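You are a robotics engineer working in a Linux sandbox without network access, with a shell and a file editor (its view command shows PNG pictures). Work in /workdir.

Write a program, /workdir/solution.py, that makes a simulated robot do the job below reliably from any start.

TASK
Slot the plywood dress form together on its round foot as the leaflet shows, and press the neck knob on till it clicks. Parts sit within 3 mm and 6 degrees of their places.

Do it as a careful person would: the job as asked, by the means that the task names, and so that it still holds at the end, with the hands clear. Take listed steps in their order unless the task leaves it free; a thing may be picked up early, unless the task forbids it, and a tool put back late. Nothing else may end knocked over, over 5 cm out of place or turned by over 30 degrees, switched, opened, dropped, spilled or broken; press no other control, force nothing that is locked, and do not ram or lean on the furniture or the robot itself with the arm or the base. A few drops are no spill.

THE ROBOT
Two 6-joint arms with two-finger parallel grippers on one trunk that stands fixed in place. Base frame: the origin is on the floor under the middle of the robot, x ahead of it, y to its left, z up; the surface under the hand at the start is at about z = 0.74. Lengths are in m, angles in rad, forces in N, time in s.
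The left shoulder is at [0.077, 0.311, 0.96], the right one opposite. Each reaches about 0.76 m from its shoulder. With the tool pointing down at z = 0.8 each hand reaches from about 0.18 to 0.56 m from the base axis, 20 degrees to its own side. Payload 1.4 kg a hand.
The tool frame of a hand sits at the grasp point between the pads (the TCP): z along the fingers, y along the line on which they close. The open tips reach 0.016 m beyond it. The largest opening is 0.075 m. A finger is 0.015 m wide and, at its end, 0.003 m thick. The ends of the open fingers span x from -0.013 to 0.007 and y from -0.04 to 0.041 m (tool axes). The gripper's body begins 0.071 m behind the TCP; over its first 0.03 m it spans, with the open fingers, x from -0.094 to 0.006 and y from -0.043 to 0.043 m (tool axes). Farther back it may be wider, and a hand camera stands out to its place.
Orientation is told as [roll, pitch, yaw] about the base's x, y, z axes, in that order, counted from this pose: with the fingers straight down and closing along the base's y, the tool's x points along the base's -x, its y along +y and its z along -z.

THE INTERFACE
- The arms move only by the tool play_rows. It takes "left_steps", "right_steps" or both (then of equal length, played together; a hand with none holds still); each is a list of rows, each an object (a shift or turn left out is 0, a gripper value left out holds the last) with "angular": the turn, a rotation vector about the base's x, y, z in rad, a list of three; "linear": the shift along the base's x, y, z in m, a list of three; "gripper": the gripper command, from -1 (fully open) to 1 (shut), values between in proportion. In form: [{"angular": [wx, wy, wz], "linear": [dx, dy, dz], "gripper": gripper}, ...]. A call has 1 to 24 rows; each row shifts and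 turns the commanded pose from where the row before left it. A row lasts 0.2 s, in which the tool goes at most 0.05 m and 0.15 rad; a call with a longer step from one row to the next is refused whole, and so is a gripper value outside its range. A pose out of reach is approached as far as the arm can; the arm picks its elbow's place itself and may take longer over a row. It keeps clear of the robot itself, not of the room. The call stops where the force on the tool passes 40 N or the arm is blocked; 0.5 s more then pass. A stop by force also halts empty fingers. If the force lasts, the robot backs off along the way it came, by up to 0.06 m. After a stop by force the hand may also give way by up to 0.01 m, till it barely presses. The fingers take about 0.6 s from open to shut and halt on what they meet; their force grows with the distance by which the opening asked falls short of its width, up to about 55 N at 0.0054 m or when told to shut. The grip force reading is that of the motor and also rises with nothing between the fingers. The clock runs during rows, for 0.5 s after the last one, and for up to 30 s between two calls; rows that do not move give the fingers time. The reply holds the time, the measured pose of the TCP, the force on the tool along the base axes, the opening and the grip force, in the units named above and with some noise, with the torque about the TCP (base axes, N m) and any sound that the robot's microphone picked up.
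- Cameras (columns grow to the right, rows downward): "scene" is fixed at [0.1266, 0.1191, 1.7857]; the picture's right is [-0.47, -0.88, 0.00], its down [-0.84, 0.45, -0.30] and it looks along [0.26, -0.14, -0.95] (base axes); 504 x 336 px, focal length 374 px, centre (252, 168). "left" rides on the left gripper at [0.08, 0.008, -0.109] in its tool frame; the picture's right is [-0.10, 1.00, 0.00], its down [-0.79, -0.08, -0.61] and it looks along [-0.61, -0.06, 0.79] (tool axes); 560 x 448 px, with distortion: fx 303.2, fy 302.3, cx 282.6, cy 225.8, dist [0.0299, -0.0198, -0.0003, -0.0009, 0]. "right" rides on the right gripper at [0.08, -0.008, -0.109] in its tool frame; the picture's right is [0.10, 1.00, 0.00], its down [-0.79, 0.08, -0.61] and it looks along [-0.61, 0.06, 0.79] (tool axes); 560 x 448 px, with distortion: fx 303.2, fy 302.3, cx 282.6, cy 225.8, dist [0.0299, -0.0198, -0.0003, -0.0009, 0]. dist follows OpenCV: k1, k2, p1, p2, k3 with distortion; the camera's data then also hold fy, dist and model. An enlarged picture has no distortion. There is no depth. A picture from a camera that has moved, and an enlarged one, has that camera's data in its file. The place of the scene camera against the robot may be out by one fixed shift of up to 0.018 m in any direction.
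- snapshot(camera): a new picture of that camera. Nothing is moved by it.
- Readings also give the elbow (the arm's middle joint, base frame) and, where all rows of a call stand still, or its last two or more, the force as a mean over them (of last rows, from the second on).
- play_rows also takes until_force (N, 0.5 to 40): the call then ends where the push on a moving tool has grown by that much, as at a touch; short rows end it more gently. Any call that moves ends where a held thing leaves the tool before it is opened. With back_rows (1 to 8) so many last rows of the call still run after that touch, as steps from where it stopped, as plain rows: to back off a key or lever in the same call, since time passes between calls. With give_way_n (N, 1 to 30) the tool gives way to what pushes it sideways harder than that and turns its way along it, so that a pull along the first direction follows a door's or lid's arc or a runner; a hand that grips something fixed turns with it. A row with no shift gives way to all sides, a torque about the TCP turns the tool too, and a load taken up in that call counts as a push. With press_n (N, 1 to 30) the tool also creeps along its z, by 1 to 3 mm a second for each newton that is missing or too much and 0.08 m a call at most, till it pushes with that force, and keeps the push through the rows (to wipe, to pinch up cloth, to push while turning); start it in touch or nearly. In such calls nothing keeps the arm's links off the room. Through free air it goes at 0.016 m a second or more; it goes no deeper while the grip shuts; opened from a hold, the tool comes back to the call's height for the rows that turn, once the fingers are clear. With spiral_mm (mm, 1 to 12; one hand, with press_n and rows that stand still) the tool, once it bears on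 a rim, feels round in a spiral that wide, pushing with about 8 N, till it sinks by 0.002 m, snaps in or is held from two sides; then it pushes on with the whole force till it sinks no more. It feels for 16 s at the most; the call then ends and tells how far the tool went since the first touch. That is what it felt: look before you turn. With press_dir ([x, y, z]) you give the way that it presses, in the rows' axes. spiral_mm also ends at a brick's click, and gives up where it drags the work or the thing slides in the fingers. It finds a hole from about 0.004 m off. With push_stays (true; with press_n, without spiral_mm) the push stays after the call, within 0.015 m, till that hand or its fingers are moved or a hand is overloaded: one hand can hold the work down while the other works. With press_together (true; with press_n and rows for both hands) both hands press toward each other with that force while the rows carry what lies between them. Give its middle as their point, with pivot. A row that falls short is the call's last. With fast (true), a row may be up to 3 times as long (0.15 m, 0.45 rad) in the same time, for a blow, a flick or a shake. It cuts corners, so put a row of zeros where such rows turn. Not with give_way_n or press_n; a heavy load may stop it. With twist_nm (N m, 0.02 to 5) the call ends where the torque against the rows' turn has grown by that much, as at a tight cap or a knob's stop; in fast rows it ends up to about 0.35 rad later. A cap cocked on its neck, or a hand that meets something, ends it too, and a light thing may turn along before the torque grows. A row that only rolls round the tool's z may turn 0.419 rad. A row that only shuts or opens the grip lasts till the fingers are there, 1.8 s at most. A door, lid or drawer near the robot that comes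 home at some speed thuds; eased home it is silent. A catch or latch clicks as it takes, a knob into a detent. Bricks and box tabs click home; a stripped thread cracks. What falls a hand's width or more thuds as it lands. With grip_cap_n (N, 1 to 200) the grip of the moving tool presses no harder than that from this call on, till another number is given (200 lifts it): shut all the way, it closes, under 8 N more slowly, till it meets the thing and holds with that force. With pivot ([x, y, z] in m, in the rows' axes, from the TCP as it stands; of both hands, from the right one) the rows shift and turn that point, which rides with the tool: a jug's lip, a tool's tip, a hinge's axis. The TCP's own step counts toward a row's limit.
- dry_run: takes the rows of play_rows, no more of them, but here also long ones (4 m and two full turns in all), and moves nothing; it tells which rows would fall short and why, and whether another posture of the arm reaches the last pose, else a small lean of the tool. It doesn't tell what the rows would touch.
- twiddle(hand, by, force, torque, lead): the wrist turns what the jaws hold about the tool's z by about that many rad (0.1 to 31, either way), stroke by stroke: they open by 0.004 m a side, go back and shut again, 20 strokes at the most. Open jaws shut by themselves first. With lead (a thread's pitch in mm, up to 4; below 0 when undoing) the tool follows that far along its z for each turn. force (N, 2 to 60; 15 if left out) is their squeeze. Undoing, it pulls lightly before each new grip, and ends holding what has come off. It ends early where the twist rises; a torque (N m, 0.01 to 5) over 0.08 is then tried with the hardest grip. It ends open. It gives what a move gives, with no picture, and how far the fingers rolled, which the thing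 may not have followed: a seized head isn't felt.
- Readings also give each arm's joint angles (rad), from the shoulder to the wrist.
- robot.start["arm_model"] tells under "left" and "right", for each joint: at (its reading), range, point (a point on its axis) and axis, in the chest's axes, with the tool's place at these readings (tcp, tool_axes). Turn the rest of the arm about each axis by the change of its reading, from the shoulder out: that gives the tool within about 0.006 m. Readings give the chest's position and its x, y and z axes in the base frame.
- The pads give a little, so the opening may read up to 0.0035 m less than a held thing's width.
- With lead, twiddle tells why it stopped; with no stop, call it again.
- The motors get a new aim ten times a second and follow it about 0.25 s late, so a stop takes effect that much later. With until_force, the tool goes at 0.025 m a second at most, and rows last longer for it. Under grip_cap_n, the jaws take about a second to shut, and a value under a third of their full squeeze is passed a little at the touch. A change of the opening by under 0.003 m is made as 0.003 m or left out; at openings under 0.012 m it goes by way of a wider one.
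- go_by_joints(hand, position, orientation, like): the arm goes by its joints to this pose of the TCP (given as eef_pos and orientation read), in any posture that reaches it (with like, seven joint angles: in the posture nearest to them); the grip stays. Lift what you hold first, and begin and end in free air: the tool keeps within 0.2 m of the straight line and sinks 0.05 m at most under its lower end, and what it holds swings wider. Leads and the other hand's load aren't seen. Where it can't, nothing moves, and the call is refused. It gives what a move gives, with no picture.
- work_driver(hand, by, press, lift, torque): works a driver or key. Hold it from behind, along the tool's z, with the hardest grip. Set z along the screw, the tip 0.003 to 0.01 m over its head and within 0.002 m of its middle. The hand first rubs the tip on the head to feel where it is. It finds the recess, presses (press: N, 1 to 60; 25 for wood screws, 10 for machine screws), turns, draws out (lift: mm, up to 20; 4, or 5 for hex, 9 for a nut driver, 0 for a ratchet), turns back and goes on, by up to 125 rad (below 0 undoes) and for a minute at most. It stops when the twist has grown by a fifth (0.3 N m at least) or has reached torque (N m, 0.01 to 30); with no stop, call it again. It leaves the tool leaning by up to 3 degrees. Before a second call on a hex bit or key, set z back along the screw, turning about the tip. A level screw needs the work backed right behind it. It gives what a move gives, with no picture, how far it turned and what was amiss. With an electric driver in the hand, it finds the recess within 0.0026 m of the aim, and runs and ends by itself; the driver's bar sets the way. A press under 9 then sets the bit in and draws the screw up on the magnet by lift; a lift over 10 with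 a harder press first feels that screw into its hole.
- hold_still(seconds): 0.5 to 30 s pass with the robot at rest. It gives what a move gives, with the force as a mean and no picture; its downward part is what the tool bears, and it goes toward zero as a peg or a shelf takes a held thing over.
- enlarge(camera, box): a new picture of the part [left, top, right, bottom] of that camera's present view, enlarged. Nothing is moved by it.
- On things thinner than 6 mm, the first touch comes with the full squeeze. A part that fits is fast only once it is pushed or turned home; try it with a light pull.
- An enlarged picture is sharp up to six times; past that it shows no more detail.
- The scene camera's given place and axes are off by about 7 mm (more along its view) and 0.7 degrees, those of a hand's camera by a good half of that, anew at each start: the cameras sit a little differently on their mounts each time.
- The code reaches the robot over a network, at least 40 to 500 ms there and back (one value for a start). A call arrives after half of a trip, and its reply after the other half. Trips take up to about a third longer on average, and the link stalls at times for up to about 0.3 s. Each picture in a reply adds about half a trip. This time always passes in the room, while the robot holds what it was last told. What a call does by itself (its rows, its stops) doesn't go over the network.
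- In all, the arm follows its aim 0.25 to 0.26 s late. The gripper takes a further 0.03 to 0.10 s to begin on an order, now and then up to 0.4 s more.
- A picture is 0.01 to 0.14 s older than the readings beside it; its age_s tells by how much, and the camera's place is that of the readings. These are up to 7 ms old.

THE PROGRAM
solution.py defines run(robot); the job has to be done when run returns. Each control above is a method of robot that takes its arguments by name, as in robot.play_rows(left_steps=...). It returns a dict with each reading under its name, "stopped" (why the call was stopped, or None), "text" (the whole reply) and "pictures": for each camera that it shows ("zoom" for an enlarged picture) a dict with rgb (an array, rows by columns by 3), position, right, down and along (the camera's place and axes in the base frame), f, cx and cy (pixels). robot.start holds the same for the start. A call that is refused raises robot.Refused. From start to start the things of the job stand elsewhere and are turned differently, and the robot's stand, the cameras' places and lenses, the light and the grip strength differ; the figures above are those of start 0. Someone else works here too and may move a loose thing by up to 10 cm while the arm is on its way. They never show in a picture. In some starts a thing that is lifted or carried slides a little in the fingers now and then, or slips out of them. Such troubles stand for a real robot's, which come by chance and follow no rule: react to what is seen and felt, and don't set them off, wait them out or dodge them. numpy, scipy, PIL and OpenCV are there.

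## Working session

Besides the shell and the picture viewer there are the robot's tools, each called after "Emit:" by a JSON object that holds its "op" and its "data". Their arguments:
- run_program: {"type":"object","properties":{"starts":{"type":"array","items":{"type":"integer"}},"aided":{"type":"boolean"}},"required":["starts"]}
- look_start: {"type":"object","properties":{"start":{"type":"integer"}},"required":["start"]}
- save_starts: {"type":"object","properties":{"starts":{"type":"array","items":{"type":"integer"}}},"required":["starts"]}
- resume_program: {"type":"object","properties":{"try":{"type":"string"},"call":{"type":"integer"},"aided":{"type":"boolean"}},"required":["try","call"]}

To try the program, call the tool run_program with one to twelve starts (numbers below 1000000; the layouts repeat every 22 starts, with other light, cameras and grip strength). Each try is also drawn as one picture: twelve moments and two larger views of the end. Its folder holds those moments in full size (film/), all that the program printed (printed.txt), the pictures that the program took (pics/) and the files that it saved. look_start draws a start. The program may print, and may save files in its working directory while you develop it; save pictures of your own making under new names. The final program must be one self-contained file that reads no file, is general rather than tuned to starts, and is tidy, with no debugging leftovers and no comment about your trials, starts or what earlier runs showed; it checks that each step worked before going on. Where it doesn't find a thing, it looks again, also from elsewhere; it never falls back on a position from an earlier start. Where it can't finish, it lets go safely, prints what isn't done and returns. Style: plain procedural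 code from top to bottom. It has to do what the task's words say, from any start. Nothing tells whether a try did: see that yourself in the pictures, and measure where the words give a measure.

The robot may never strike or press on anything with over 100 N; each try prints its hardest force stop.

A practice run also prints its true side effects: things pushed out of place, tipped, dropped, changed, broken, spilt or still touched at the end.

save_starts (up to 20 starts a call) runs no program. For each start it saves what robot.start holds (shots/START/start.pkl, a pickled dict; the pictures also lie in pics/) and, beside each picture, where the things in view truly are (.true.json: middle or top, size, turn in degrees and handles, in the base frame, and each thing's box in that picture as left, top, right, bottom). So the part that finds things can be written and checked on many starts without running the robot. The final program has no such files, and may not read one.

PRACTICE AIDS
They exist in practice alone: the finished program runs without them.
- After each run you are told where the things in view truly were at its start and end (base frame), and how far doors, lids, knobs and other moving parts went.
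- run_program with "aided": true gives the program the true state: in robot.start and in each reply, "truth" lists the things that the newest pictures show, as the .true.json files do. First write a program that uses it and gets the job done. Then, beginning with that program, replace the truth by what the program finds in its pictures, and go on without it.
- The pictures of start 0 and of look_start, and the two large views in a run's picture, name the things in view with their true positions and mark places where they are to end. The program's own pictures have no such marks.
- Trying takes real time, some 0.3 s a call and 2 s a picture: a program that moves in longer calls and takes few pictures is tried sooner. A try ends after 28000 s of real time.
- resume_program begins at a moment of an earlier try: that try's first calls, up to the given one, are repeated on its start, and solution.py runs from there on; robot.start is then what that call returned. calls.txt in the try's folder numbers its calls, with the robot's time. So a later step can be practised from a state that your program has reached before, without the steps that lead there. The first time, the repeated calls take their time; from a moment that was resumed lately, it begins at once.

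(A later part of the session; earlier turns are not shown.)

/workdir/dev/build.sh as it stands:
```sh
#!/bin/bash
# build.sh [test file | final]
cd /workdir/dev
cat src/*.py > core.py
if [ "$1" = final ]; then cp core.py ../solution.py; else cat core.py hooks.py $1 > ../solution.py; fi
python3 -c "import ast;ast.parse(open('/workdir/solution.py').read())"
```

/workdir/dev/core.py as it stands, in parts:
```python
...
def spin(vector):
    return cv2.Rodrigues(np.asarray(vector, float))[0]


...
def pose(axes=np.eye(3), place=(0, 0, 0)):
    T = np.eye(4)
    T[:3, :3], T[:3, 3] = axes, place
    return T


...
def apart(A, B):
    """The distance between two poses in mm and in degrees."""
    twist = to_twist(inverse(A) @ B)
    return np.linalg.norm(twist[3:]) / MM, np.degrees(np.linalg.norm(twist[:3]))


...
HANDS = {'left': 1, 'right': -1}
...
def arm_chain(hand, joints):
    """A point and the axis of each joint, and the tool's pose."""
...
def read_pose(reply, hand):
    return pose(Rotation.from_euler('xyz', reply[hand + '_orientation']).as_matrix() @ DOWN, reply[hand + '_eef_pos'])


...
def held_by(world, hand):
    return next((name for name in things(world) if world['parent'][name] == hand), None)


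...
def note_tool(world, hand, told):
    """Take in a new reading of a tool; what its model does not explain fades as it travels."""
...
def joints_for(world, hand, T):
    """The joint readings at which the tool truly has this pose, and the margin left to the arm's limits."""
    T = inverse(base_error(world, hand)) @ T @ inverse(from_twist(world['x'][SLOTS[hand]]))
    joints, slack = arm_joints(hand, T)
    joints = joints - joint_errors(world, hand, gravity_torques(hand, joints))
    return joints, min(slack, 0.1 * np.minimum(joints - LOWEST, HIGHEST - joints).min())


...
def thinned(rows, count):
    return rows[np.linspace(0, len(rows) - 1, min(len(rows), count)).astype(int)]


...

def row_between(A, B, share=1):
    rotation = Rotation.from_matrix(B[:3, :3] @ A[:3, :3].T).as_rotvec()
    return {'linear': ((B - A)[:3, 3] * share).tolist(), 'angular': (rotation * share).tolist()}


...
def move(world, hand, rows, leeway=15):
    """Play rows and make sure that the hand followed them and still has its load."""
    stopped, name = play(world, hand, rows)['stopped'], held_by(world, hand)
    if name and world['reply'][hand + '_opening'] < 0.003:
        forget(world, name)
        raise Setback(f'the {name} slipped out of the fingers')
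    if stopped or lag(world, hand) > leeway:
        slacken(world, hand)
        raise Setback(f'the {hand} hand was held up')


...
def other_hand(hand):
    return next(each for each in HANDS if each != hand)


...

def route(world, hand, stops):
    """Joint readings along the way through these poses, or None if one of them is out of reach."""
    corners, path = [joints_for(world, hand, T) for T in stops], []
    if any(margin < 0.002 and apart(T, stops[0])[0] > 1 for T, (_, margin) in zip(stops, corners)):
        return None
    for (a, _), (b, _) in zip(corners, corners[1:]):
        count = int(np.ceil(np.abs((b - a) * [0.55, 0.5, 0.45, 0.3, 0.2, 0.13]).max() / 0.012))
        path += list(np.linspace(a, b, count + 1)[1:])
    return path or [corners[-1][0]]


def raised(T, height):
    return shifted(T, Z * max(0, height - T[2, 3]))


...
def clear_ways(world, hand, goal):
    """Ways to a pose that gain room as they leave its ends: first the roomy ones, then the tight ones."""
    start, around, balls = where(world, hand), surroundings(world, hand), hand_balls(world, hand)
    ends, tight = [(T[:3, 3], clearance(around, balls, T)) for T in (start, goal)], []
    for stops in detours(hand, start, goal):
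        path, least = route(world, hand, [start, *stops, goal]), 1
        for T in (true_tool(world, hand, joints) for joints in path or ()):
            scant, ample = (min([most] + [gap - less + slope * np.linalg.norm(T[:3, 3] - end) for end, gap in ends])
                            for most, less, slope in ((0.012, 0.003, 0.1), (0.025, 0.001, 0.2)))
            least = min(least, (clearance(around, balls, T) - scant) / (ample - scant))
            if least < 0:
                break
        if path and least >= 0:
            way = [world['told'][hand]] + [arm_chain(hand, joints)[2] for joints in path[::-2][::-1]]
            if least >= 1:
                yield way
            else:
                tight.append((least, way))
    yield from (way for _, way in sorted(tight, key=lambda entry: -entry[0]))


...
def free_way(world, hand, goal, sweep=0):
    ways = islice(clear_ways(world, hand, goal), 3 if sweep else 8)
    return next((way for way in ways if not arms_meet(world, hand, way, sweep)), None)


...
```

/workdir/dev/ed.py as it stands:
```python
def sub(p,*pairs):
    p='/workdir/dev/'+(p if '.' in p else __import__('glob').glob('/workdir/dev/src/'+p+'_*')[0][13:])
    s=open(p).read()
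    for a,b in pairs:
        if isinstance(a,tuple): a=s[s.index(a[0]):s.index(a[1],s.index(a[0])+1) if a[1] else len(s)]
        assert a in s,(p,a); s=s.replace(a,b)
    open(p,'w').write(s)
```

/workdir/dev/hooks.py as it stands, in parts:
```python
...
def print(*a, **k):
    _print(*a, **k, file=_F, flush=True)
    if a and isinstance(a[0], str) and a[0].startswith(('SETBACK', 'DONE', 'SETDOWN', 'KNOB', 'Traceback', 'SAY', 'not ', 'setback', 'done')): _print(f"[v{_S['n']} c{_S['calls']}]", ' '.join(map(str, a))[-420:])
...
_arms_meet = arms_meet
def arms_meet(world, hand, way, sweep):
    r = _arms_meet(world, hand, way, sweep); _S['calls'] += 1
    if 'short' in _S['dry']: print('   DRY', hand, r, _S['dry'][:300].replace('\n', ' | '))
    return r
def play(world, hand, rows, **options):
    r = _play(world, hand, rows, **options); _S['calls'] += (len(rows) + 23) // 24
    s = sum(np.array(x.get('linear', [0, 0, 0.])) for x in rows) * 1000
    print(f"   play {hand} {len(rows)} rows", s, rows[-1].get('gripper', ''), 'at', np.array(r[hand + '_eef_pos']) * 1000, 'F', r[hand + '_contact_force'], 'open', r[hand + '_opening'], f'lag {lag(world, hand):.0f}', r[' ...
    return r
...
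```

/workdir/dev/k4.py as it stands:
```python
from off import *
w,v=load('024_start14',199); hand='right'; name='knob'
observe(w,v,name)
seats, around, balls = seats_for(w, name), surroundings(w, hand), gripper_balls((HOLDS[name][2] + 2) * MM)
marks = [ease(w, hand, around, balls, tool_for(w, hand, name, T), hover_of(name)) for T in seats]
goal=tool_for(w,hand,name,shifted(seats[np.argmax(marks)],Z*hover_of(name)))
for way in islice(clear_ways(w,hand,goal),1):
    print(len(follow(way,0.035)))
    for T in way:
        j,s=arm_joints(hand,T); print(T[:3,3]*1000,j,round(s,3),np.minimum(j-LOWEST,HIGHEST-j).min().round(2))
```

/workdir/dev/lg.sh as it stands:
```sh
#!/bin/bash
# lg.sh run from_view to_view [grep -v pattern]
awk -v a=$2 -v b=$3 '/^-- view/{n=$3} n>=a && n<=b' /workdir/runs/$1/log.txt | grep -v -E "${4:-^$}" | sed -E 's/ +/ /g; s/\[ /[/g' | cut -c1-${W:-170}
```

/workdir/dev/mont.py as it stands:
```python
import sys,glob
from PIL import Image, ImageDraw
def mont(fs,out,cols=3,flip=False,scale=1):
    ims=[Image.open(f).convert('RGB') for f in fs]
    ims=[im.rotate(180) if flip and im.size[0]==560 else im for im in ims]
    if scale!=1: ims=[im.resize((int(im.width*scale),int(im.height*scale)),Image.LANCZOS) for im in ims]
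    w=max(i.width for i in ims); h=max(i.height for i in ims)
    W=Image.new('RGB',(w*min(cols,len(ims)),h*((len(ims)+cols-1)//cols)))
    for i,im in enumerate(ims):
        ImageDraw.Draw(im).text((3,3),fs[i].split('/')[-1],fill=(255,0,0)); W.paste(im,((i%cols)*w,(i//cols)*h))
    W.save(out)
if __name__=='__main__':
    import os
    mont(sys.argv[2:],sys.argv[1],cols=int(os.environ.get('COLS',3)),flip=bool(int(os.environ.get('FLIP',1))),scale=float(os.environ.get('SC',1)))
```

```bash
cd /workdir/dev; python3 - <<'E'
from ed import sub
sub('f',(('def play(world','def row_between'),'''def cut_short(reply):
    return reply['stopped'] or 'out of reach' in reply['text']


def play(world, hand, rows):
    """Run rows in calls of an allowed length and keep track of the commanded pose; returns the last reply."""
    for k in range(0, len(rows), 24):
        reply = world['robot'].play_rows(**{hand + '_steps': rows[k:k + 24]})
        world['reply'] = {**world['reply'], **reply}
        for each in HANDS:
            note_tool(world, each, read_pose(world['reply'], each))
        if cut_short(reply):
            break
    aim = world['aim'][hand]
    for row in rows:
        aim = pose(spin(row.get('angular', 0 * X)) @ aim[:3, :3], aim[:3, 3] + row.get('linear', 0))
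    world['aim'][hand] = world['told'][hand] if cut_short(reply) else aim
    return reply


'''),
("stopped, name = play(world, hand, rows)['stopped'], held_by(world, hand)","stopped, name = cut_short(play(world, hand, rows)), held_by(world, hand)"),
(('def route(','def raised'),'''def route(world, hand, stops):
    """The joint readings along each leg of a way through these poses; no legs if one of them is out of reach."""
    corners = [joints_for(world, hand, T) for T in stops]
    if any(margin < 0.002 and apart(T, stops[0])[0] > 1 for T, (_, margin) in zip(stops, corners)):
        return []
    return [np.linspace(a, b, 2 * int(np.abs((b - a) * [0.55, 0.5, 0.45, 0.3, 0.2, 0.13]).max() / 0.024) + 3)
            for (a, _), (b, _) in zip(corners, corners[1:]) if np.any(a != b)]


def tool_poses(world, hand, readings):
    return [world['told'][hand]] + [arm_chain(hand, joints)[2] for joints in readings]


'''),
("""        path, least = route(world, hand, [start, *stops, goal]), 1
        for T in (true_tool(world, hand, joints) for joints in path or ()):
""","""        legs, least = route(world, hand, [start, *stops, goal]), 1
        for T in (true_tool(world, hand, joints) for leg in legs for joints in leg[1:]):
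"""),
("""        if path and least >= 0:
            way = [world['told'][hand]] + [arm_chain(hand, joints)[2] for joints in path[::-2][::-1]]
            if least >= 1:
                yield way
            else:
                tight.append((least, way))
    yield from (way for _, way in sorted(tight, key=lambda entry: -entry[0]))
""","""        if legs and least >= 1:
            yield legs
        elif legs and least >= 0:
            tight.append((least, legs))
    yield from (legs for _, legs in sorted(tight, key=lambda entry: -entry[0]))
"""),
("""def arms_meet(world, hand, way, sweep):
    \"\"\"Whether the robot would meet itself on this way, or at its end while the other hand sinks by the sweep.\"\"\"
    other, way = other_hand(hand), list(thinned(np.array(way), 14))
""","""def arms_meet(world, hand, legs, sweep):
    \"\"\"Whether the robot would meet itself on these legs, or at their end while the other hand sinks by the sweep.\"\"\"
    other = other_hand(hand)
    way = tool_poses(world, hand, [joints for leg in legs for joints in thinned(leg, 18 // len(legs) + 1)[1:]])
"""),
("""    ways = islice(clear_ways(world, hand, goal), 3 if sweep else 8)
    return next((way for way in ways if not arms_meet(world, hand, way, sweep)), None)
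""","""    for legs in islice(clear_ways(world, hand, goal), 3 if sweep else 8):
        if not arms_meet(world, hand, legs, sweep):
            return tool_poses(world, hand, [joints for leg in legs for joints in leg[2::2]])
    return None
"""))
sub('hooks.py',("r['stopped'] or '', r.get('heard') or '')","r['stopped'] or '', r.get('heard') or '', [l for l in r['text'].split('\\n') if 'reach' in l or 'left the' in l] or '')\n    if r['stopped'] or 'out of reach' in r['text']: print('SAY', r['stopped'], [l for l in r['text'].split('\\n') if 'reach' in l])"))
E
./build.sh; sed -i 's/    print(len(follow(way,0.035)))/    print([len(l) for l in way]); break/' k4.py; python3 k4.py
```

```text
[15, 27, 37, 11]
```

Emit:
{"op": "run_program", "data": {"starts": [12,15,16,17,18,19,101,202,303,404,505,606], "aided": false}}

```text
start 12: the program ran to its end; ended at 767 s after 495 calls; force stops 0; side effects: none; picture: runs/026_start12/film.png
truly, at the start (base frame, m): weighted round foot middle [0.541, 0.037, 0.751], turned -66.0 degrees; short skirt panel middle [0.489, 0.301, 0.799], turned -92.0 degrees; tall skirt panel middle [0.644, 0.296, 0.811], turned -92.0 degrees; wide bodice panel middle [0.571, 0.348, 0.792], turned -92.0 degrees; narrow bodice panel middle [0.567, 0.247, 0.78], turned -92.0 degrees; large hoop middle [0.61, -0.215, 0.758], turned -90.0 degrees; middle hoop middle [0.47, -0.267, 0.758], turned -90.0 degrees; small hoop middle [0.5, -0.14, 0.758], turned -90.0 degrees; neck knob middle [0.413, -0.135, 0.761], turned 79.0 degrees; dress hoop board middle [0.54, -0.205, 0.748], turned -90.0 degrees; cardboard base middle [0.48, -0.423, 0.745], turned 89.0 degrees; dress panel board middle [0.549, 0.299, 0.75], turned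 -92.0 degrees
truly, at the end (base frame, m): weighted round foot middle [0.542, 0.037, 0.751], turned -66.0 degrees; short skirt panel middle [0.541, 0.036, 0.801], turned -156.0 degrees; tall skirt panel middle [0.541, 0.036, 0.813], turned -66.0 degrees; wide bodice panel middle [0.541, 0.036, 0.896], turned -157.0 degrees; narrow bodice panel middle [0.54, 0.039, 0.908], turned -67.0 degrees; large hoop middle [0.541, 0.036, 0.78], turned -38.0 degrees; middle hoop middle [0.541, 0.037, 0.806], turned -34.0 degrees; small hoop middle [0.542, 0.036, 0.83], turned -44.0 degrees; neck knob middle [0.541, 0.036, 0.941], turned 157.0 degrees; cardboard base middle [0.48, -0.423, 0.745], turned 89.0 degrees; dress panel board middle [0.549, 0.299, 0.75], turned -92.0 degrees; dress hoop board middle [0.54, -0.205, 0.748], turned -90.0 degrees
[v7 c23] KNOB 0.83 [ 0.41 -0.13  0.76] 1
[v185 c492] done: the knob has clicked
views 185 calls 495 real 842 sim 767.0

start 15: the program ran to its end; ended at 962 s after 594 calls; force stops 0; side effects: none; picture: runs/026_start15/film.png
truly, at the start (base frame, m): weighted round foot middle [0.468, 0.153, 0.751], turned -106.0 degrees; short skirt panel middle [0.485, 0.387, 0.799], turned -91.0 degrees; tall skirt panel middle [0.64, 0.383, 0.811], turned -91.0 degrees; wide bodice panel middle [0.566, 0.435, 0.792], turned -91.0 degrees; narrow bodice panel middle [0.564, 0.333, 0.78], turned -91.0 degrees; large hoop middle [0.61, -0.115, 0.758], turned -90.0 degrees; middle hoop middle [0.47, -0.167, 0.758], turned -90.0 degrees; small hoop middle [0.5, -0.04, 0.758], turned -90.0 degrees; neck knob middle [0.408, -0.055, 0.761], turned 2.0 degrees; cardboard base middle [0.618, -0.344, 0.745],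 turned 103.0 degrees; dress panel board middle [0.545, 0.385, 0.75], turned -91.0 degrees; dress hoop board middle [0.54, -0.105, 0.748], turned -90.0 degrees
truly, at the end (base frame, m): weighted round foot middle [0.469, 0.152, 0.751], turned -88.0 degrees; short skirt panel middle [0.469, 0.152, 0.801], turned -88.0 degrees; tall skirt panel middle [0.469, 0.152, 0.813], turned -178.0 degrees; wide bodice panel middle [0.47, 0.152, 0.896], turned -88.0 degrees; narrow bodice panel middle [0.473, 0.152, 0.908], turned -177.0 degrees; large hoop middle [0.469, 0.153, 0.78], turned -65.0 degrees; middle hoop middle [0.469, 0.153, 0.806], turned -145.0 degrees; small hoop middle [0.469, 0.152, 0.83], turned -139.0 degrees; neck knob middle [0.47, 0.152, 0.941], turned 80.0 degrees; dress panel board middle [0.545, 0.385, 0.75], turned -92.0 degrees; cardboard base middle [0.618, -0.344, 0.745], turned 103.0 degrees
[v9 c40] KNOB 0.92 [ 0.4  -0.06  0.76] 1
[v43 c152] setback: the tall skirt cannot be found
[v188 c591] done: the knob has clicked
views 188 calls 594 real 964 sim 962.1

start 16: the program ran to its end; ended at 1094 s after 497 calls; force stops 0; side effects: none; picture: runs/026_start16/film.png
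truly, at the start (base frame, m): weighted round foot middle [0.47, 0.014, 0.751], turned 9.0 degrees; short skirt panel middle [0.454, 0.27, 0.799], turned -92.0 degrees; tall skirt panel middle [0.609, 0.263, 0.811], turned -92.0 degrees; wide bodice panel middle [0.536, 0.316, 0.792], turned -92.0 degrees; narrow bodice panel middle [0.532, 0.215, 0.78], turned -92.0 degrees; large hoop middle [0.61, -0.215, 0.758], turned -90.0 degrees; middle hoop middle [0.47, -0.267, 0.758], turned -90.0 degrees; small hoop middle [0.5, -0.14, 0.758], turned -90.0 degrees; neck knob middle [0.405, -0.114, 0.761], turned 19.0 degrees; dress panel board middle [0.514, 0.267, 0.75], turned -92.0 degrees; cardboard base middle [0.621, -0.436, 0.745], turned 95.0 degrees; dress hoop board middle [0.54, -0.205, 0.748], turned -90.0 degrees
truly, at the end (base frame, m): weighted round foot middle [0.47, 0.014, 0.751], turned 9.0 degrees; short skirt panel middle [0.47, 0.013, 0.801], turned -81.0 degrees; tall skirt panel middle [0.469, 0.014, 0.813], turned -171.0 degrees; wide bodice panel middle [0.47, 0.014, 0.896], turned -81.0 degrees; narrow bodice panel middle [0.473, 0.014, 0.908], turned -171.0 degrees; large hoop middle [0.47, 0.014, 0.78], turned -58.0 degrees; middle hoop middle [0.469, 0.013, 0.806], turned 40.0 degrees; small hoop middle [0.47, 0.014, 0.83], turned -40.0 degrees; neck knob middle [0.47, 0.013, 0.941], turned 51.0 degrees; dress panel board middle [0.514, 0.267, 0.75], turned -92.0 degrees; cardboard base middle [0.621, -0.436, 0.745], turned 95.0 degrees; dress hoop board middle [0.54, -0.205, 0.748], turned -90.0 degrees
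[v4 c19] KNOB 0.72 [ 0.41 -0.11  0.76] 0
[v63 c166] SETDOWN middle hoop 0.67 [0.36 0.2  0.75] 40 48
[v68 c189] SETDOWN middle hoop 0.66 [0.42 0.21 0.76] 80 39
[v71 c210] setback: the left hand was held up
[v167 c494] not confirmed by the last look: short skirt
[v167 c494] done: the knob has clicked
views 167 calls 497 real 1523 sim 1094.0

start 17: the program ran to its end; ended at 925 s after 564 calls; force stops 0; side effects: none; picture: runs/026_start17/film.png
truly, at the start (base frame, m): weighted round foot middle [0.522, 0.036, 0.751], turned -94.0 degrees; short skirt panel middle [0.471, 0.279, 0.799], turned -91.0 degrees; tall skirt panel middle [0.626, 0.277, 0.811], turned -91.0 degrees; wide bodice panel middle [0.552, 0.328, 0.792], turned -91.0 degrees; narrow bodice panel middle [0.55, 0.226, 0.78], turned -91.0 degrees; large hoop middle [0.61, -0.215, 0.758], turned -90.0 degrees; middle hoop middle [0.47, -0.267, 0.758], turned -90.0 degrees; small hoop middle [0.5, -0.14, 0.758], turned -90.0 degrees; neck knob middle [0.52, -0.081, 0.761], turned -91.0 degrees; cardboard base middle [0.566, -0.461, 0.745], turned 90.0 degrees; dress panel board middle [0.531, 0.278, 0.75], turned -91.0 degrees; dress hoop board middle [0.54, -0.205, 0.748], turned -90.0 degrees
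truly, at the end (base frame, m): weighted round foot middle [0.524, 0.035, 0.751], turned -84.0 degrees; short skirt panel middle [0.524, 0.034, 0.801], turned -84.0 degrees; tall skirt panel middle [0.524, 0.034, 0.813], turned -174.0 degrees; wide bodice panel middle [0.524, 0.034, 0.896], turned -83.0 degrees; narrow bodice panel middle [0.527, 0.034, 0.908], turned -174.0 degrees; large hoop middle [0.525, 0.035, 0.78], turned -57.0 degrees; middle hoop middle [0.524, 0.035, 0.806], turned -83.0 degrees; small hoop middle [0.525, 0.035, 0.83], turned -47.0 degrees; neck knob middle [0.524, 0.034, 0.941], turned 11.0 degrees; cardboard base middle [0.566, -0.461, 0.745], turned 90.0 degrees; dress panel board middle [0.531, 0.278, 0.75], turned -91.0 degrees; dress hoop board middle [0.54, -0.205, 0.748], turned -90.0 degrees
[v4 c19] KNOB 0.31 [ 0.52 -0.08  0.76] 1
[v9 c35] SETDOWN knob 1.07 [0.35 0.02 0.76] 80 48
[v12 c52] KNOB 0.91 [0.35 0.02 0.75] 0
[v91 c267] SETDOWN middle hoop 0.7 [0.32 0.17 0.76] -260 36
[v165 c473] setback: the knob is not where it was
[v187 c561] done: the knob has clicked
views 187 calls 564 real 1237 sim 925.0

start 18: the program ran to its end; ended at 817 s after 486 calls; force stops 0; side effects: none; picture: runs/026_start18/film.png
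truly, at the start (base frame, m): weighted round foot middle [0.576, 0.028, 0.751], turned -31.0 degrees; short skirt panel middle [0.469, 0.255, 0.799], turned -90.0 degrees; tall skirt panel middle [0.624, 0.256, 0.811], turned -90.0 degrees; wide bodice panel middle [0.548, 0.305, 0.792], turned -90.0 degrees; narrow bodice panel middle [0.549, 0.204, 0.78], turned -90.0 degrees; large hoop middle [0.61, -0.215, 0.758], turned -90.0 degrees; middle hoop middle [0.47, -0.267, 0.758], turned -90.0 degrees; small hoop middle [0.5, -0.14, 0.758], turned -90.0 degrees; neck knob middle [0.411, -0.115, 0.761], turned -156.0 degrees; cardboard base middle [0.54, -0.424, 0.745], turned 94.0 degrees; dress panel board middle [0.529, 0.255, 0.75], turned -90.0 degrees; dress hoop board middle [0.54, -0.205, 0.748], turned -90.0 degrees
truly, at the end (base frame, m): weighted round foot middle [0.579, 0.027, 0.751], turned -74.0 degrees; short skirt panel middle [0.578, 0.027, 0.801], turned -164.0 degrees; tall skirt panel middle [0.578, 0.027, 0.813], turned -74.0 degrees; wide bodice panel middle [0.578, 0.026, 0.896], turned -164.0 degrees; narrow bodice panel middle [0.577, 0.03, 0.908], turned -74.0 degrees; large hoop middle [0.578, 0.026, 0.78], turned -37.0 degrees; middle hoop middle [0.578, 0.027, 0.806], turned -25.0 degrees; small hoop middle [0.579, 0.027, 0.83], turned -57.0 degrees; neck knob middle [0.578, 0.026, 0.941], turned -71.0 degrees; cardboard base middle [0.54, -0.424, 0.745], turned 94.0 degrees; dress panel board middle [0.528, 0.255, 0.75], turned -90.0 degrees; dress hoop board middle [0.54, -0.205, 0.748], turned -90.0 degrees
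[v11 c26] KNOB 0.84 [ 0.41 -0.11  0.76] 1
[v181 c483] done: the knob has clicked
views 181 calls 486 real 851 sim 816.7

start 19: the program ran to its end; ended at 794 s after 544 calls; force stops 0; side effects: none; picture: runs/026_start19/film.png
truly, at the start (base frame, m): weighted round foot middle [0.586, 0.057, 0.751], turned 4.0 degrees; short skirt panel middle [0.446, 0.296, 0.799], turned -90.0 degrees; tall skirt panel middle [0.601, 0.295, 0.811], turned -90.0 degrees; wide bodice panel middle [0.526, 0.345, 0.792], turned -90.0 degrees; narrow bodice panel middle [0.525, 0.244, 0.78], turned -90.0 degrees; large hoop middle [0.61, -0.215, 0.758], turned -90.0 degrees; middle hoop middle [0.47, -0.267, 0.758], turned -90.0 degrees; small hoop middle [0.5, -0.14, 0.758], turned -90.0 degrees; neck knob middle [0.386, -0.134, 0.757], turned 8.0 degrees; cardboard base middle [0.562, -0.449, 0.745], turned 102.0 degrees; dress panel board middle [0.506, 0.295, 0.75], turned -90.0 degrees; dress hoop board middle [0.54, -0.205, 0.748], turned -90.0 degrees
truly, at the end (base frame, m): weighted round foot middle [0.587, 0.056, 0.751], turned 18.0 degrees; short skirt panel middle [0.587, 0.057, 0.801], turned -72.0 degrees; tall skirt panel middle [0.587, 0.056, 0.813], turned -162.0 degrees; wide bodice panel middle [0.587, 0.056, 0.896], turned -72.0 degrees; narrow bodice panel middle [0.591, 0.058, 0.908], turned -162.0 degrees; large hoop middle [0.587, 0.057, 0.78], turned -44.0 degrees; middle hoop middle [0.586, 0.057, 0.806], turned -33.0 degrees; small hoop middle [0.588, 0.057, 0.83], turned -54.0 degrees; neck knob middle [0.587, 0.057, 0.941], turned 129.0 degrees; dress panel board middle [0.505, 0.295, 0.75], turned -90.0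 degrees; cardboard base middle [0.562, -0.449, 0.745], turned 102.0 degrees; dress hoop board middle [0.54, -0.205, 0.748], turned -90.0 degrees
[v7 c22] KNOB 0.72 [ 0.38 -0.13  0.76] 22
[v185 c541] done: the knob has clicked
views 185 calls 544 real 850 sim 794.2

start 101: the program ran to its end; ended at 911 s after 476 calls; force stops 0; side effects: none; picture: runs/026_start101/film.png
truly, at the start (base frame, m): weighted round foot middle [0.498, 0.033, 0.751], turned -30.0 degrees; short skirt panel middle [0.474, 0.296, 0.799], turned -95.0 degrees; tall skirt panel middle [0.629, 0.283, 0.811], turned -95.0 degrees; wide bodice panel middle [0.558, 0.339, 0.792], turned -95.0 degrees; narrow bodice panel middle [0.55, 0.238, 0.78], turned -95.0 degrees; large hoop middle [0.61, -0.215, 0.758], turned -90.0 degrees; middle hoop middle [0.47, -0.267, 0.758], turned -90.0 degrees; small hoop middle [0.5, -0.14, 0.758], turned -90.0 degrees; neck knob middle [0.327, -0.117, 0.753], turned -85.0 degrees; dress panel board middle [0.534, 0.291, 0.75], turned -95.0 degrees; cardboard base middle [0.576, -0.457, 0.745], turned 61.0 degrees
truly, at the end (base frame, m): weighted round foot middle [0.5, 0.03, 0.751], turned -8.0 degrees; short skirt panel middle [0.5, 0.03, 0.801], turned -98.0 degrees; tall skirt panel middle [0.5, 0.03, 0.813], turned 172.0 degrees; wide bodice panel middle [0.5, 0.03, 0.896], turned -98.0 degrees; narrow bodice panel middle [0.504, 0.029, 0.908], turned 173.0 degrees; large hoop middle [0.5, 0.03, 0.78], turned -70.0 degrees; middle hoop middle [0.5, 0.03, 0.806], turned -109.0 degrees; small hoop middle [0.501, 0.03, 0.83], turned -50.0 degrees; neck knob middle [0.5, 0.029, 0.941], turned -138.0 degrees;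 dress panel board middle [0.534, 0.291, 0.75], turned -95.0 degrees; cardboard base middle [0.576, -0.457, 0.745], turned 61.0 degrees; dress hoop board middle [0.54, -0.205, 0.748], turned -90.0 degrees
[v10 c33] KNOB 0.68 [ 0.32 -0.11  0.75] 89
[v75 c209] SETDOWN middle hoop 0.66 [0.33 0.17 0.75] 20 48
[v167 c473] done: the knob has clicked
views 167 calls 476 real 1131 sim 910.4

start 202: the program ran to its end; ended at 908 s after 537 calls; force stops 0; side effects: none; picture: runs/026_start202/film.png
truly, at the start (base frame, m): weighted round foot middle [0.578, 0.062, 0.751], turned 7.0 degrees; short skirt panel middle [0.442, 0.299, 0.799], turned -84.0 degrees; tall skirt panel middle [0.596, 0.316, 0.811], turned -84.0 degrees; wide bodice panel middle [0.516, 0.358, 0.792], turned -84.0 degrees; narrow bodice panel middle [0.527, 0.257, 0.78], turned -84.0 degrees; large hoop middle [0.61, -0.165, 0.758], turned -90.0 degrees; middle hoop middle [0.47, -0.217, 0.758], turned -90.0 degrees; small hoop middle [0.5, -0.09, 0.758], turned -90.0 degrees; neck knob middle [0.551, -0.274, 0.761], turned 84.0 degrees; dress panel board middle [0.502, 0.306, 0.75], turned -84.0 degrees; cardboard base middle [0.575, -0.398, 0.745], turned 71.0 degrees; dress hoop board middle [0.54, -0.155, 0.748], turned -90.0 degrees
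truly, at the end (base frame, m): weighted round foot middle [0.578, 0.062, 0.751], turned 6.0 degrees; short skirt panel middle [0.578, 0.062, 0.801], turned -84.0 degrees; tall skirt panel middle [0.578, 0.062, 0.813], turned -174.0 degrees; wide bodice panel middle [0.579, 0.062, 0.896], turned -83.0 degrees; narrow bodice panel middle [0.582, 0.063, 0.908], turned -173.0 degrees; large hoop middle [0.578, 0.063, 0.78], turned -72.0 degrees; middle hoop middle [0.579, 0.062, 0.806], turned 0.0 degrees; small hoop middle [0.579, 0.062, 0.83], turned -121.0 degrees; neck knob middle [0.579, 0.063, 0.941], turned 97.0 degrees; dress panel board middle [0.502, 0.306, 0.75], turned -84.0 degrees; cardboard base middle [0.575, -0.398, 0.745], turned 71.0 degrees; dress hoop board middle [0.54, -0.155, 0.748], turned -90.0 degrees
[v6 c21] KNOB 0.77 [ 0.55 -0.28  0.76] 1
[v81 c226] SETDOWN middle hoop 0.68 [0.36 0.13 0.75] -260 45
[v86 c248] SETDOWN middle hoop 0.66 [0.35 0.29 0.76] 0 45
[v182 c534] done: the knob has clicked
views 182 calls 537 real 1329 sim 908.0

start 303: the program ran to its end; ended at 794 s after 474 calls; force stops 0; side effects: none; picture: runs/026_start303/film.png
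truly, at the start (base frame, m): weighted round foot middle [0.522, 0.036, 0.751], turned -94.0 degrees; short skirt panel middle [0.471, 0.279, 0.799], turned -91.0 degrees; tall skirt panel middle [0.626, 0.277, 0.811], turned -91.0 degrees; wide bodice panel middle [0.552, 0.328, 0.792], turned -91.0 degrees; narrow bodice panel middle [0.55, 0.226, 0.78], turned -91.0 degrees; large hoop middle [0.61, -0.215, 0.758], turned -90.0 degrees; middle hoop middle [0.47, -0.267, 0.758], turned -90.0 degrees; small hoop middle [0.5, -0.14, 0.758], turned -90.0 degrees; neck knob middle [0.52, -0.081, 0.761], turned -90.0 degrees; cardboard base middle [0.566, -0.46, 0.745], turned 90.0 degrees; dress panel board middle [0.531, 0.278, 0.75], turned -91.0 degrees; dress hoop board middle [0.54, -0.205, 0.748], turned -90.0 degrees
truly, at the end (base frame, m): weighted round foot middle [0.522, 0.035, 0.751], turned -84.0 degrees; short skirt panel middle [0.522, 0.035, 0.801], turned -84.0 degrees; tall skirt panel middle [0.522, 0.035, 0.813], turned -174.0 degrees; wide bodice panel middle [0.523, 0.035, 0.896], turned -84.0 degrees; narrow bodice panel middle [0.526, 0.035, 0.908], turned -174.0 degrees; large hoop middle [0.522, 0.036, 0.78], turned -57.0 degrees; middle hoop middle [0.522, 0.035, 0.806], turned -117.0 degrees; small hoop middle [0.522, 0.035, 0.83], turned -37.0 degrees; neck knob middle [0.523, 0.035, 0.941], turned -111.0 degrees; cardboard base middle [0.566, -0.46, 0.745], turned 90.0 degrees; dress panel board middle [0.531, 0.278, 0.75], turned -91.0 degrees; dress hoop board middle [0.54, -0.205, 0.748], turned -90.0 degrees
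[v4 c19] KNOB 0.31 [ 0.53 -0.08  0.76] 1
[v9 c32] SETDOWN knob 1.08 [0.35 0.02 0.76] 0 48
[v15 c53] KNOB 0.92 [0.35 0.02 0.75] 1
[v168 c471] done: the knob has clicked
views 168 calls 474 real 866 sim 794.0

start 404: the program ran to its end; ended at 773 s after 490 calls; force stops 0; side effects: none; picture: runs/026_start404/film.png
truly, at the start (base frame, m): weighted round foot middle [0.518, 0.025, 0.751], turned -72.0 degrees; short skirt panel middle [0.455, 0.262, 0.799], turned -91.0 degrees; tall skirt panel middle [0.61, 0.258, 0.811], turned -91.0 degrees; wide bodice panel middle [0.536, 0.31, 0.792], turned -91.0 degrees; narrow bodice panel middle [0.534, 0.208, 0.78], turned -91.0 degrees; large hoop middle [0.61, -0.215, 0.758], turned -90.0 degrees; middle hoop middle [0.47, -0.267, 0.758], turned -90.0 degrees; small hoop middle [0.5, -0.14, 0.758], turned -90.0 degrees; neck knob middle [0.554, -0.306, 0.761], turned 139.0 degrees; cardboard base middle [0.498, -0.429, 0.745], turned 100.0 degrees; dress panel board middle [0.515, 0.26, 0.75], turned -91.0 degrees
truly, at the end (base frame, m): weighted round foot middle [0.519, 0.025, 0.751], turned -73.0 degrees; short skirt panel middle [0.519, 0.025, 0.801], turned -163.0 degrees; tall skirt panel middle [0.519, 0.025, 0.813], turned -73.0 degrees; wide bodice panel middle [0.519, 0.025, 0.896], turned -163.0 degrees; narrow bodice panel middle [0.518, 0.028, 0.908], turned -73.0 degrees; large hoop middle [0.519, 0.026, 0.78], turned -25.0 degrees; middle hoop middle [0.518, 0.024, 0.806], turned -104.0 degrees; small hoop middle [0.519, 0.024, 0.83], turned -36.0 degrees; neck knob middle [0.519, 0.025, 0.941], turned -153.0 degrees; cardboard base middle [0.498, -0.429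, 0.745], turned 100.0 degrees; dress panel board middle [0.514, 0.26, 0.75], turned -91.0 degrees; dress hoop board middle [0.54, -0.205, 0.748], turned -90.0 degrees
[v6 c21] KNOB 0.83 [ 0.57 -0.3   0.76] 1
[v176 c487] done: the knob has clicked
views 176 calls 490 real 805 sim 772.7

start 505: the program ran to its end; ended at 944 s after 599 calls; force stops 0; side effects: none; picture: runs/026_start505/film.png
truly, at the start (base frame, m): weighted round foot middle [0.583, 0.03, 0.751], turned -174.0 degrees; short skirt panel middle [0.449, 0.27, 0.799], turned -91.0 degrees; tall skirt panel middle [0.604, 0.267, 0.811], turned -91.0 degrees; wide bodice panel middle [0.53, 0.318, 0.792], turned -91.0 degrees; narrow bodice panel middle [0.528, 0.217, 0.78], turned -91.0 degrees; large hoop middle [0.618, -0.218, 0.758], turned -91.0 degrees; middle hoop middle [0.477, -0.268, 0.758], turned -91.0 degrees; small hoop middle [0.509, -0.142, 0.758], turned -91.0 degrees; neck knob middle [0.396, -0.119, 0.757], turned -169.0 degrees; cardboard base middle [0.557, -0.443, 0.745], turned 100.0 degrees; dress panel board middle [0.509, 0.269, 0.75], turned -91.0 degrees
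truly, at the end (base frame, m): weighted round foot middle [0.583, 0.03, 0.751], turned -174.0 degrees; short skirt panel middle [0.583, 0.03, 0.801], turned -85.0 degrees; tall skirt panel middle [0.584, 0.03, 0.813], turned -175.0 degrees; wide bodice panel middle [0.584, 0.03, 0.896], turned -85.0 degrees; narrow bodice panel middle [0.588, 0.03, 0.908], turned -175.0 degrees; large hoop middle [0.584, 0.03, 0.78], turned -58.0 degrees; middle hoop middle [0.583, 0.03, 0.806], turned -46.0 degrees; small hoop middle [0.583, 0.03, 0.83], turned -56.0 degrees; neck knob middle [0.584, 0.029, 0.941], turned -51.0 degrees; dress panel board middle [0.509, 0.269, 0.75], turned -91.0 degrees; cardboard base middle [0.557, -0.443, 0.745], turned 100.0 degrees; dress hoop board middle [0.548, -0.207, 0.748], turned -91.0 degrees
[v8 c23] KNOB 0.66 [ 0.39 -0.12  0.76] 23
[v209 c596] done: the knob has clicked
views 209 calls 599 real 965 sim 944.3

start 606: the program ran to its end; ended at 810 s after 495 calls; force stops 0; side effects: none; picture: runs/026_start606/film.png
truly, at the start (base frame, m): weighted round foot middle [0.541, 0.037, 0.751], turned -66.0 degrees; short skirt panel middle [0.489, 0.301, 0.799], turned -92.0 degrees; tall skirt panel middle [0.644, 0.296, 0.811], turned -92.0 degrees; wide bodice panel middle [0.571, 0.348, 0.792], turned -92.0 degrees; narrow bodice panel middle [0.567, 0.247, 0.78], turned -92.0 degrees; large hoop middle [0.61, -0.215, 0.758], turned -90.0 degrees; middle hoop middle [0.47, -0.267, 0.758], turned -90.0 degrees; small hoop middle [0.5, -0.14, 0.758], turned -90.0 degrees; neck knob middle [0.413, -0.135, 0.761], turned 79.0 degrees; cardboard base middle [0.48, -0.423, 0.745], turned 89.0 degrees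; dress panel board middle [0.549, 0.299, 0.75], turned -92.0 degrees; dress hoop board middle [0.54, -0.205, 0.748], turned -90.0 degrees
truly, at the end (base frame, m): weighted round foot middle [0.541, 0.037, 0.751], turned -66.0 degrees; short skirt panel middle [0.541, 0.037, 0.801], turned -156.0 degrees; tall skirt panel middle [0.541, 0.037, 0.813], turned -66.0 degrees; wide bodice panel middle [0.541, 0.037, 0.896], turned -155.0 degrees; narrow bodice panel middle [0.54, 0.04, 0.908], turned -65.0 degrees; large hoop middle [0.54, 0.037, 0.78], turned -29.0 degrees; middle hoop middle [0.54, 0.036, 0.806], turned -97.0 degrees; small hoop middle [0.541, 0.037, 0.83], turned -33.0 degrees; neck knob middle [0.541, 0.037, 0.941], turned 155.0 degrees; cardboard base middle [0.48, -0.423, 0.745], turned 89.0 degrees; dress panel board middle [0.548, 0.299, 0.75], turned -92.0 degrees; dress hoop board middle [0.54, -0.205, 0.748], turned -90.0 degrees
[v8 c23] KNOB 0.92 [ 0.41 -0.13  0.76] 1
[v180 c492] done: the knob has clicked
views 180 calls 495 real 833 sim 809.4
```

View /workdir/runs/026_start18/film.png

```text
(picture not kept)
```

```bash
cd /workdir; ls pics shots runs/026_start18/film
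```

```text
pics:
a.png
all0.png
all1.png
b.png

runs/026_start18/film:
00_0s.png
01_37s.png
02_64s.png
03_105s.png
04_156s.png
05_197s.png
06_276s.png
07_344s.png
08_475s.png
09_656s.png
10_730s.png
11_817s.png

shots:
0
1
10
11
12
13
14
15
16
17
18
19
2
3
4
5
6
7
8
9
```

```bash
cd /workdir; ls runs | head -20; ls runs/001*/ runs/001*/pics runs/002*/pics 2>/dev/null | head -60
```

```text
002_start0
003_start1
003_start10
003_start13
003_start19
003_start3
004_start0
005_start0
006_start0
007_start0
007_start5
007_start8
008_start0
008_start1
009_start0
010_start0
011_start0
012_start0
013_start0
014_start0
runs/002_start0/pics:
000_left.json
000_left.png
000_right.json
000_right.png
000_scene.json
000_scene.png
001_zoom.json
001_zoom.png
002_zoom.json
002_zoom.png
003_zoom.json
003_zoom.png
004_zoom.json
004_zoom.png
005_zoom.json
005_zoom.png
006_zoom.json
006_zoom.png
007_zoom.json
007_zoom.png
008_zoom.json
008_zoom.png
010_zoom.json
010_zoom.png
011_zoom.json
011_zoom.png
012_zoom.json
012_zoom.png
```

```bash
cd /workdir; FLIP=0 COLS=4 SC=0.75 python3 dev/mont.py /tmp/m.png runs/002_start0/pics/00[1-8]_zoom.png
```

```text
(no output)
```

View /tmp/m.png

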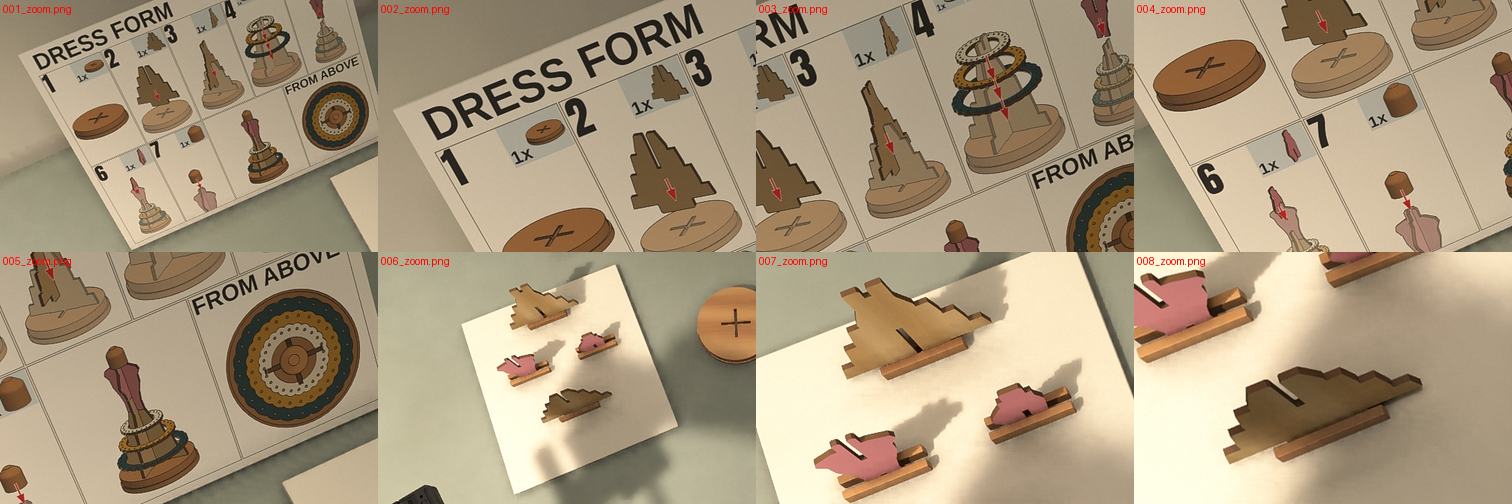

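```bash
cd /workdir; dev/lg.sh 026_start15 1 46 "play\|saw\|LOWER" | grep -B1 "tall skirt\|setback" | cut -c1-200 | head -60; FLIP=0 COLS=4 SC=0.7 python3 dev/mont.py /tmp/m.png runs/026_start15/v00[2-5].jpg runs/026_start15/v02[5-8].jpg
```

```text
 saw foot n1 sup 0.93 col 1.00 share 0.79 off [-0.2 -0.47 0.24] [2.24 1.87 -0.57]
 no tall skirt [(0.42, 1.0, 1.0), (0.38, 0.64, 1.0), (0.3, 1.0, 1.0), (0.37, 0.58, 1.0)] 0.4s
--
 saw hoop board n1 sup 1.00 col 0.90 share 0.74 off [-0.16 -0.06 0.15] [0.95 -0.07 -0.63]
 no tall skirt [(0.0, 0.0, 0.0), (0.13, 0.43, 0.08), (0.41, 0.17, 0.19), (0.11, 0.47, 0.33)] 0.4s
--
 saw hoop board n1 sup 1.00 col 1.00 share 0.26 off [0.01 1.13 -0.16] [-6.61 2.04 -4.57]
 no tall skirt [(0.04, 1.0, 0.68), (0.44, 0.79, 0.26), (0.21, 0.86, 1.0), (0.16, 0.73, 0.73)] 1.2s
--
 saw narrow bodice n2 sup 0.77 col 1.00 share 1.00 off [-0.44 0.04 0.15] [0.13 0.1 -0.79]
 no tall skirt [(0.95, 1.0, 0.12), (0.55, 1.0, 0.43), (0.76, 1.0, 0.23), (0.81, 0.95, 0.36)] 0.5s
--
 saw hoop board n1 sup 0.97 col 0.94 share 0.88 off [-0.14 0.05 0.08] [0.7 -0.25 -0.32]
 no tall skirt [(0.0, 0.0, 0.0), (0.0, 0.0, 0.0), (0.32, 0.24, 0.17), (0.0, 0.0, 0.0)] 0.9s
--
 saw hoop board n2 sup 0.63 col 0.96 share 0.42 off [0.14 -0.04 0.04] [0.66 0.15 -0.04]
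 no tall skirt [(0.31, 0.77, 0.77), (0.15, 1.0, 0.66), (0.21, 1.0, 0.26), (0.17, 0.58, 0.97)] 0.8s
 no tall skirt [(0.26, 0.47, 0.16), (0.06, 0.35, 0.34), (0.0, 0.0, 0.0), (0.04, 0.63, 0.15)] 0.3s
--
 saw hoop board n2 sup 0.72 col 0.96 share 0.42 off [0.12 -0.13 0.22] [-1.45 0.08 0.01]
 no tall skirt [(0.08, 0.11, 0.28), (0.16, 1.0, 0.7), (0.16, 0.64, 0.9), (0.01, 1.0, 0.53)] 1.0s
 no tall skirt [(0.03, 0.43, 0.18), (0.06, 0.27, 0.16), (0.11, 0.13, 0.28), (0.1, 0.14, 0.22)] 0.9s
--
 saw hoop board n2 sup 0.73 col 0.96 share 0.54 off [-0.1 -0. 0.02] [0.89 0. -0.04]
 no tall skirt [(0.0, 0.0, 0.0), (0.0, 0.0, 0.0), (0.26, 1.0, 0.11), (0.0, 0.0, 0.0)] 0.3s
 no tall skirt [(0.0, 0.0, 0.0), (0.0, 0.0, 0.0), (0.0, 0.0, 0.0), (0.0, 0.0, 0.0)] 0.0s
--
 saw panel board n1 sup 0.91 col 0.85 share 0.34 off [0.18 0.11 -0.05] [0.03 0.45 -0.11]
 no tall skirt [(0.12, 1.0, 0.11), (0.91, 0.98, 0.39), (0.9, 0.98, 0.39), (0.17, 1.0, 0.12)] 0.4s
 no tall skirt [(0.43, 0.79, 0.67), (0.46, 1.0, 0.68), (0.38, 0.88, 0.48), (0.3, 0.76, 0.67)] 0.3s
--
 saw hoop board n1 sup 1.00 col 0.95 share 0.47 off [0.14 0.1 0.01] [0.47 -0.14 -0.24]
 no tall skirt [(0.2, 0.02, 0.53)] 0.1s
 no tall skirt [(0.22, 0.93, 0.52)] 0.1s
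--
 saw panel board n1 sup 1.00 col 0.92 share 0.56 off [-0.29 -0.02 0.11] [-0.03 -0.29 -0.41]
 no tall skirt [(0.0, 0.0, 0.0), (0.0, 0.0, 0.0), (0.0, 0.0, 0.0)] 0.3s
 no tall skirt [(0.0, 0.0, 0.0), (0.0, 0.0, 0.0), (0.0, 0.0, 0.0), (0.0, 0.0, 0.0)] 0.2s
--
 saw hoop board n1 sup 0.98 col 0.95 share 0.68 off [-0.21 -0.01 0. ] [0.51 -0.29 -0.15]
 no tall skirt [(0.21, 0.97, 0.62)] 0.1s
--
-- view 33 right f=524 call 112 t=199
 no tall skirt [(0.17, 0.7, 0.59), (0.19, 0.71, 0.58)] 0.3s
--
 saw hoop board n1 sup 1.00 col 1.00 share 0.18 off [-0.02 0.48 0.02] [-0.81 -0.18 -0.31]
 no tall skirt [(0.07, 0.96, 0.7), (0.21, 0.87, 0.69), (0.19, 0.94, 0.62)] 0.2s
--
 saw hoop board n1 sup 1.00 col 0.97 share 0.31 off [0.07 0.17 -0.02] [0.3 0.05 0.02]
 no tall skirt [(0.2, 1.0, 0.45), (0.31, 1.0, 0.57), (0.33, 0.44, 0.11), (1.0, 0.95, 0.07)] 0.8s
 no tall skirt [(0.21, 0.8, 0.44), (0.38, 0.83, 0.32), (0.28, 1.0, 0.29), (0.3, 0.46, 0.47)] 0.7s
--
 saw hoop board n1 sup 1.00 col 0.97 share 0.31 off [0.12 0.17 0.02] [0.22 0.1 -0. ]
 no tall skirt [(0.13, 1.0, 0.8), (0.08, 1.0, 0.57), (0.69, 0.74, 0.1), (0.0, 0.0, 0.0)] 0.4s
 no tall skirt [(0.25, 1.0, 0.31), (0.19, 0.74, 0.4), (0.31, 1.0, 0.23), (0.4, 1.0, 0.41)] 1.0s
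--
 saw hoop board n1 sup 0.96 col 0.99 share 0.37 off [-0.08 -0.12 0.05] [0.15 0.09 -0.05]
 no tall skirt [(0.07, 1.0, 0.12), (0.18, 0.5, 0.11), (0.53, 0.23, 0.22), (0.23, 1.0, 0.35)] 0.2s
 no tall skirt [(0.62, 0.94, 0.06), (0.7, 0.05, 0.17), (0.18, 0.08, 0.33), (0.31, 0.17, 0.05)] 0.2s
--
```

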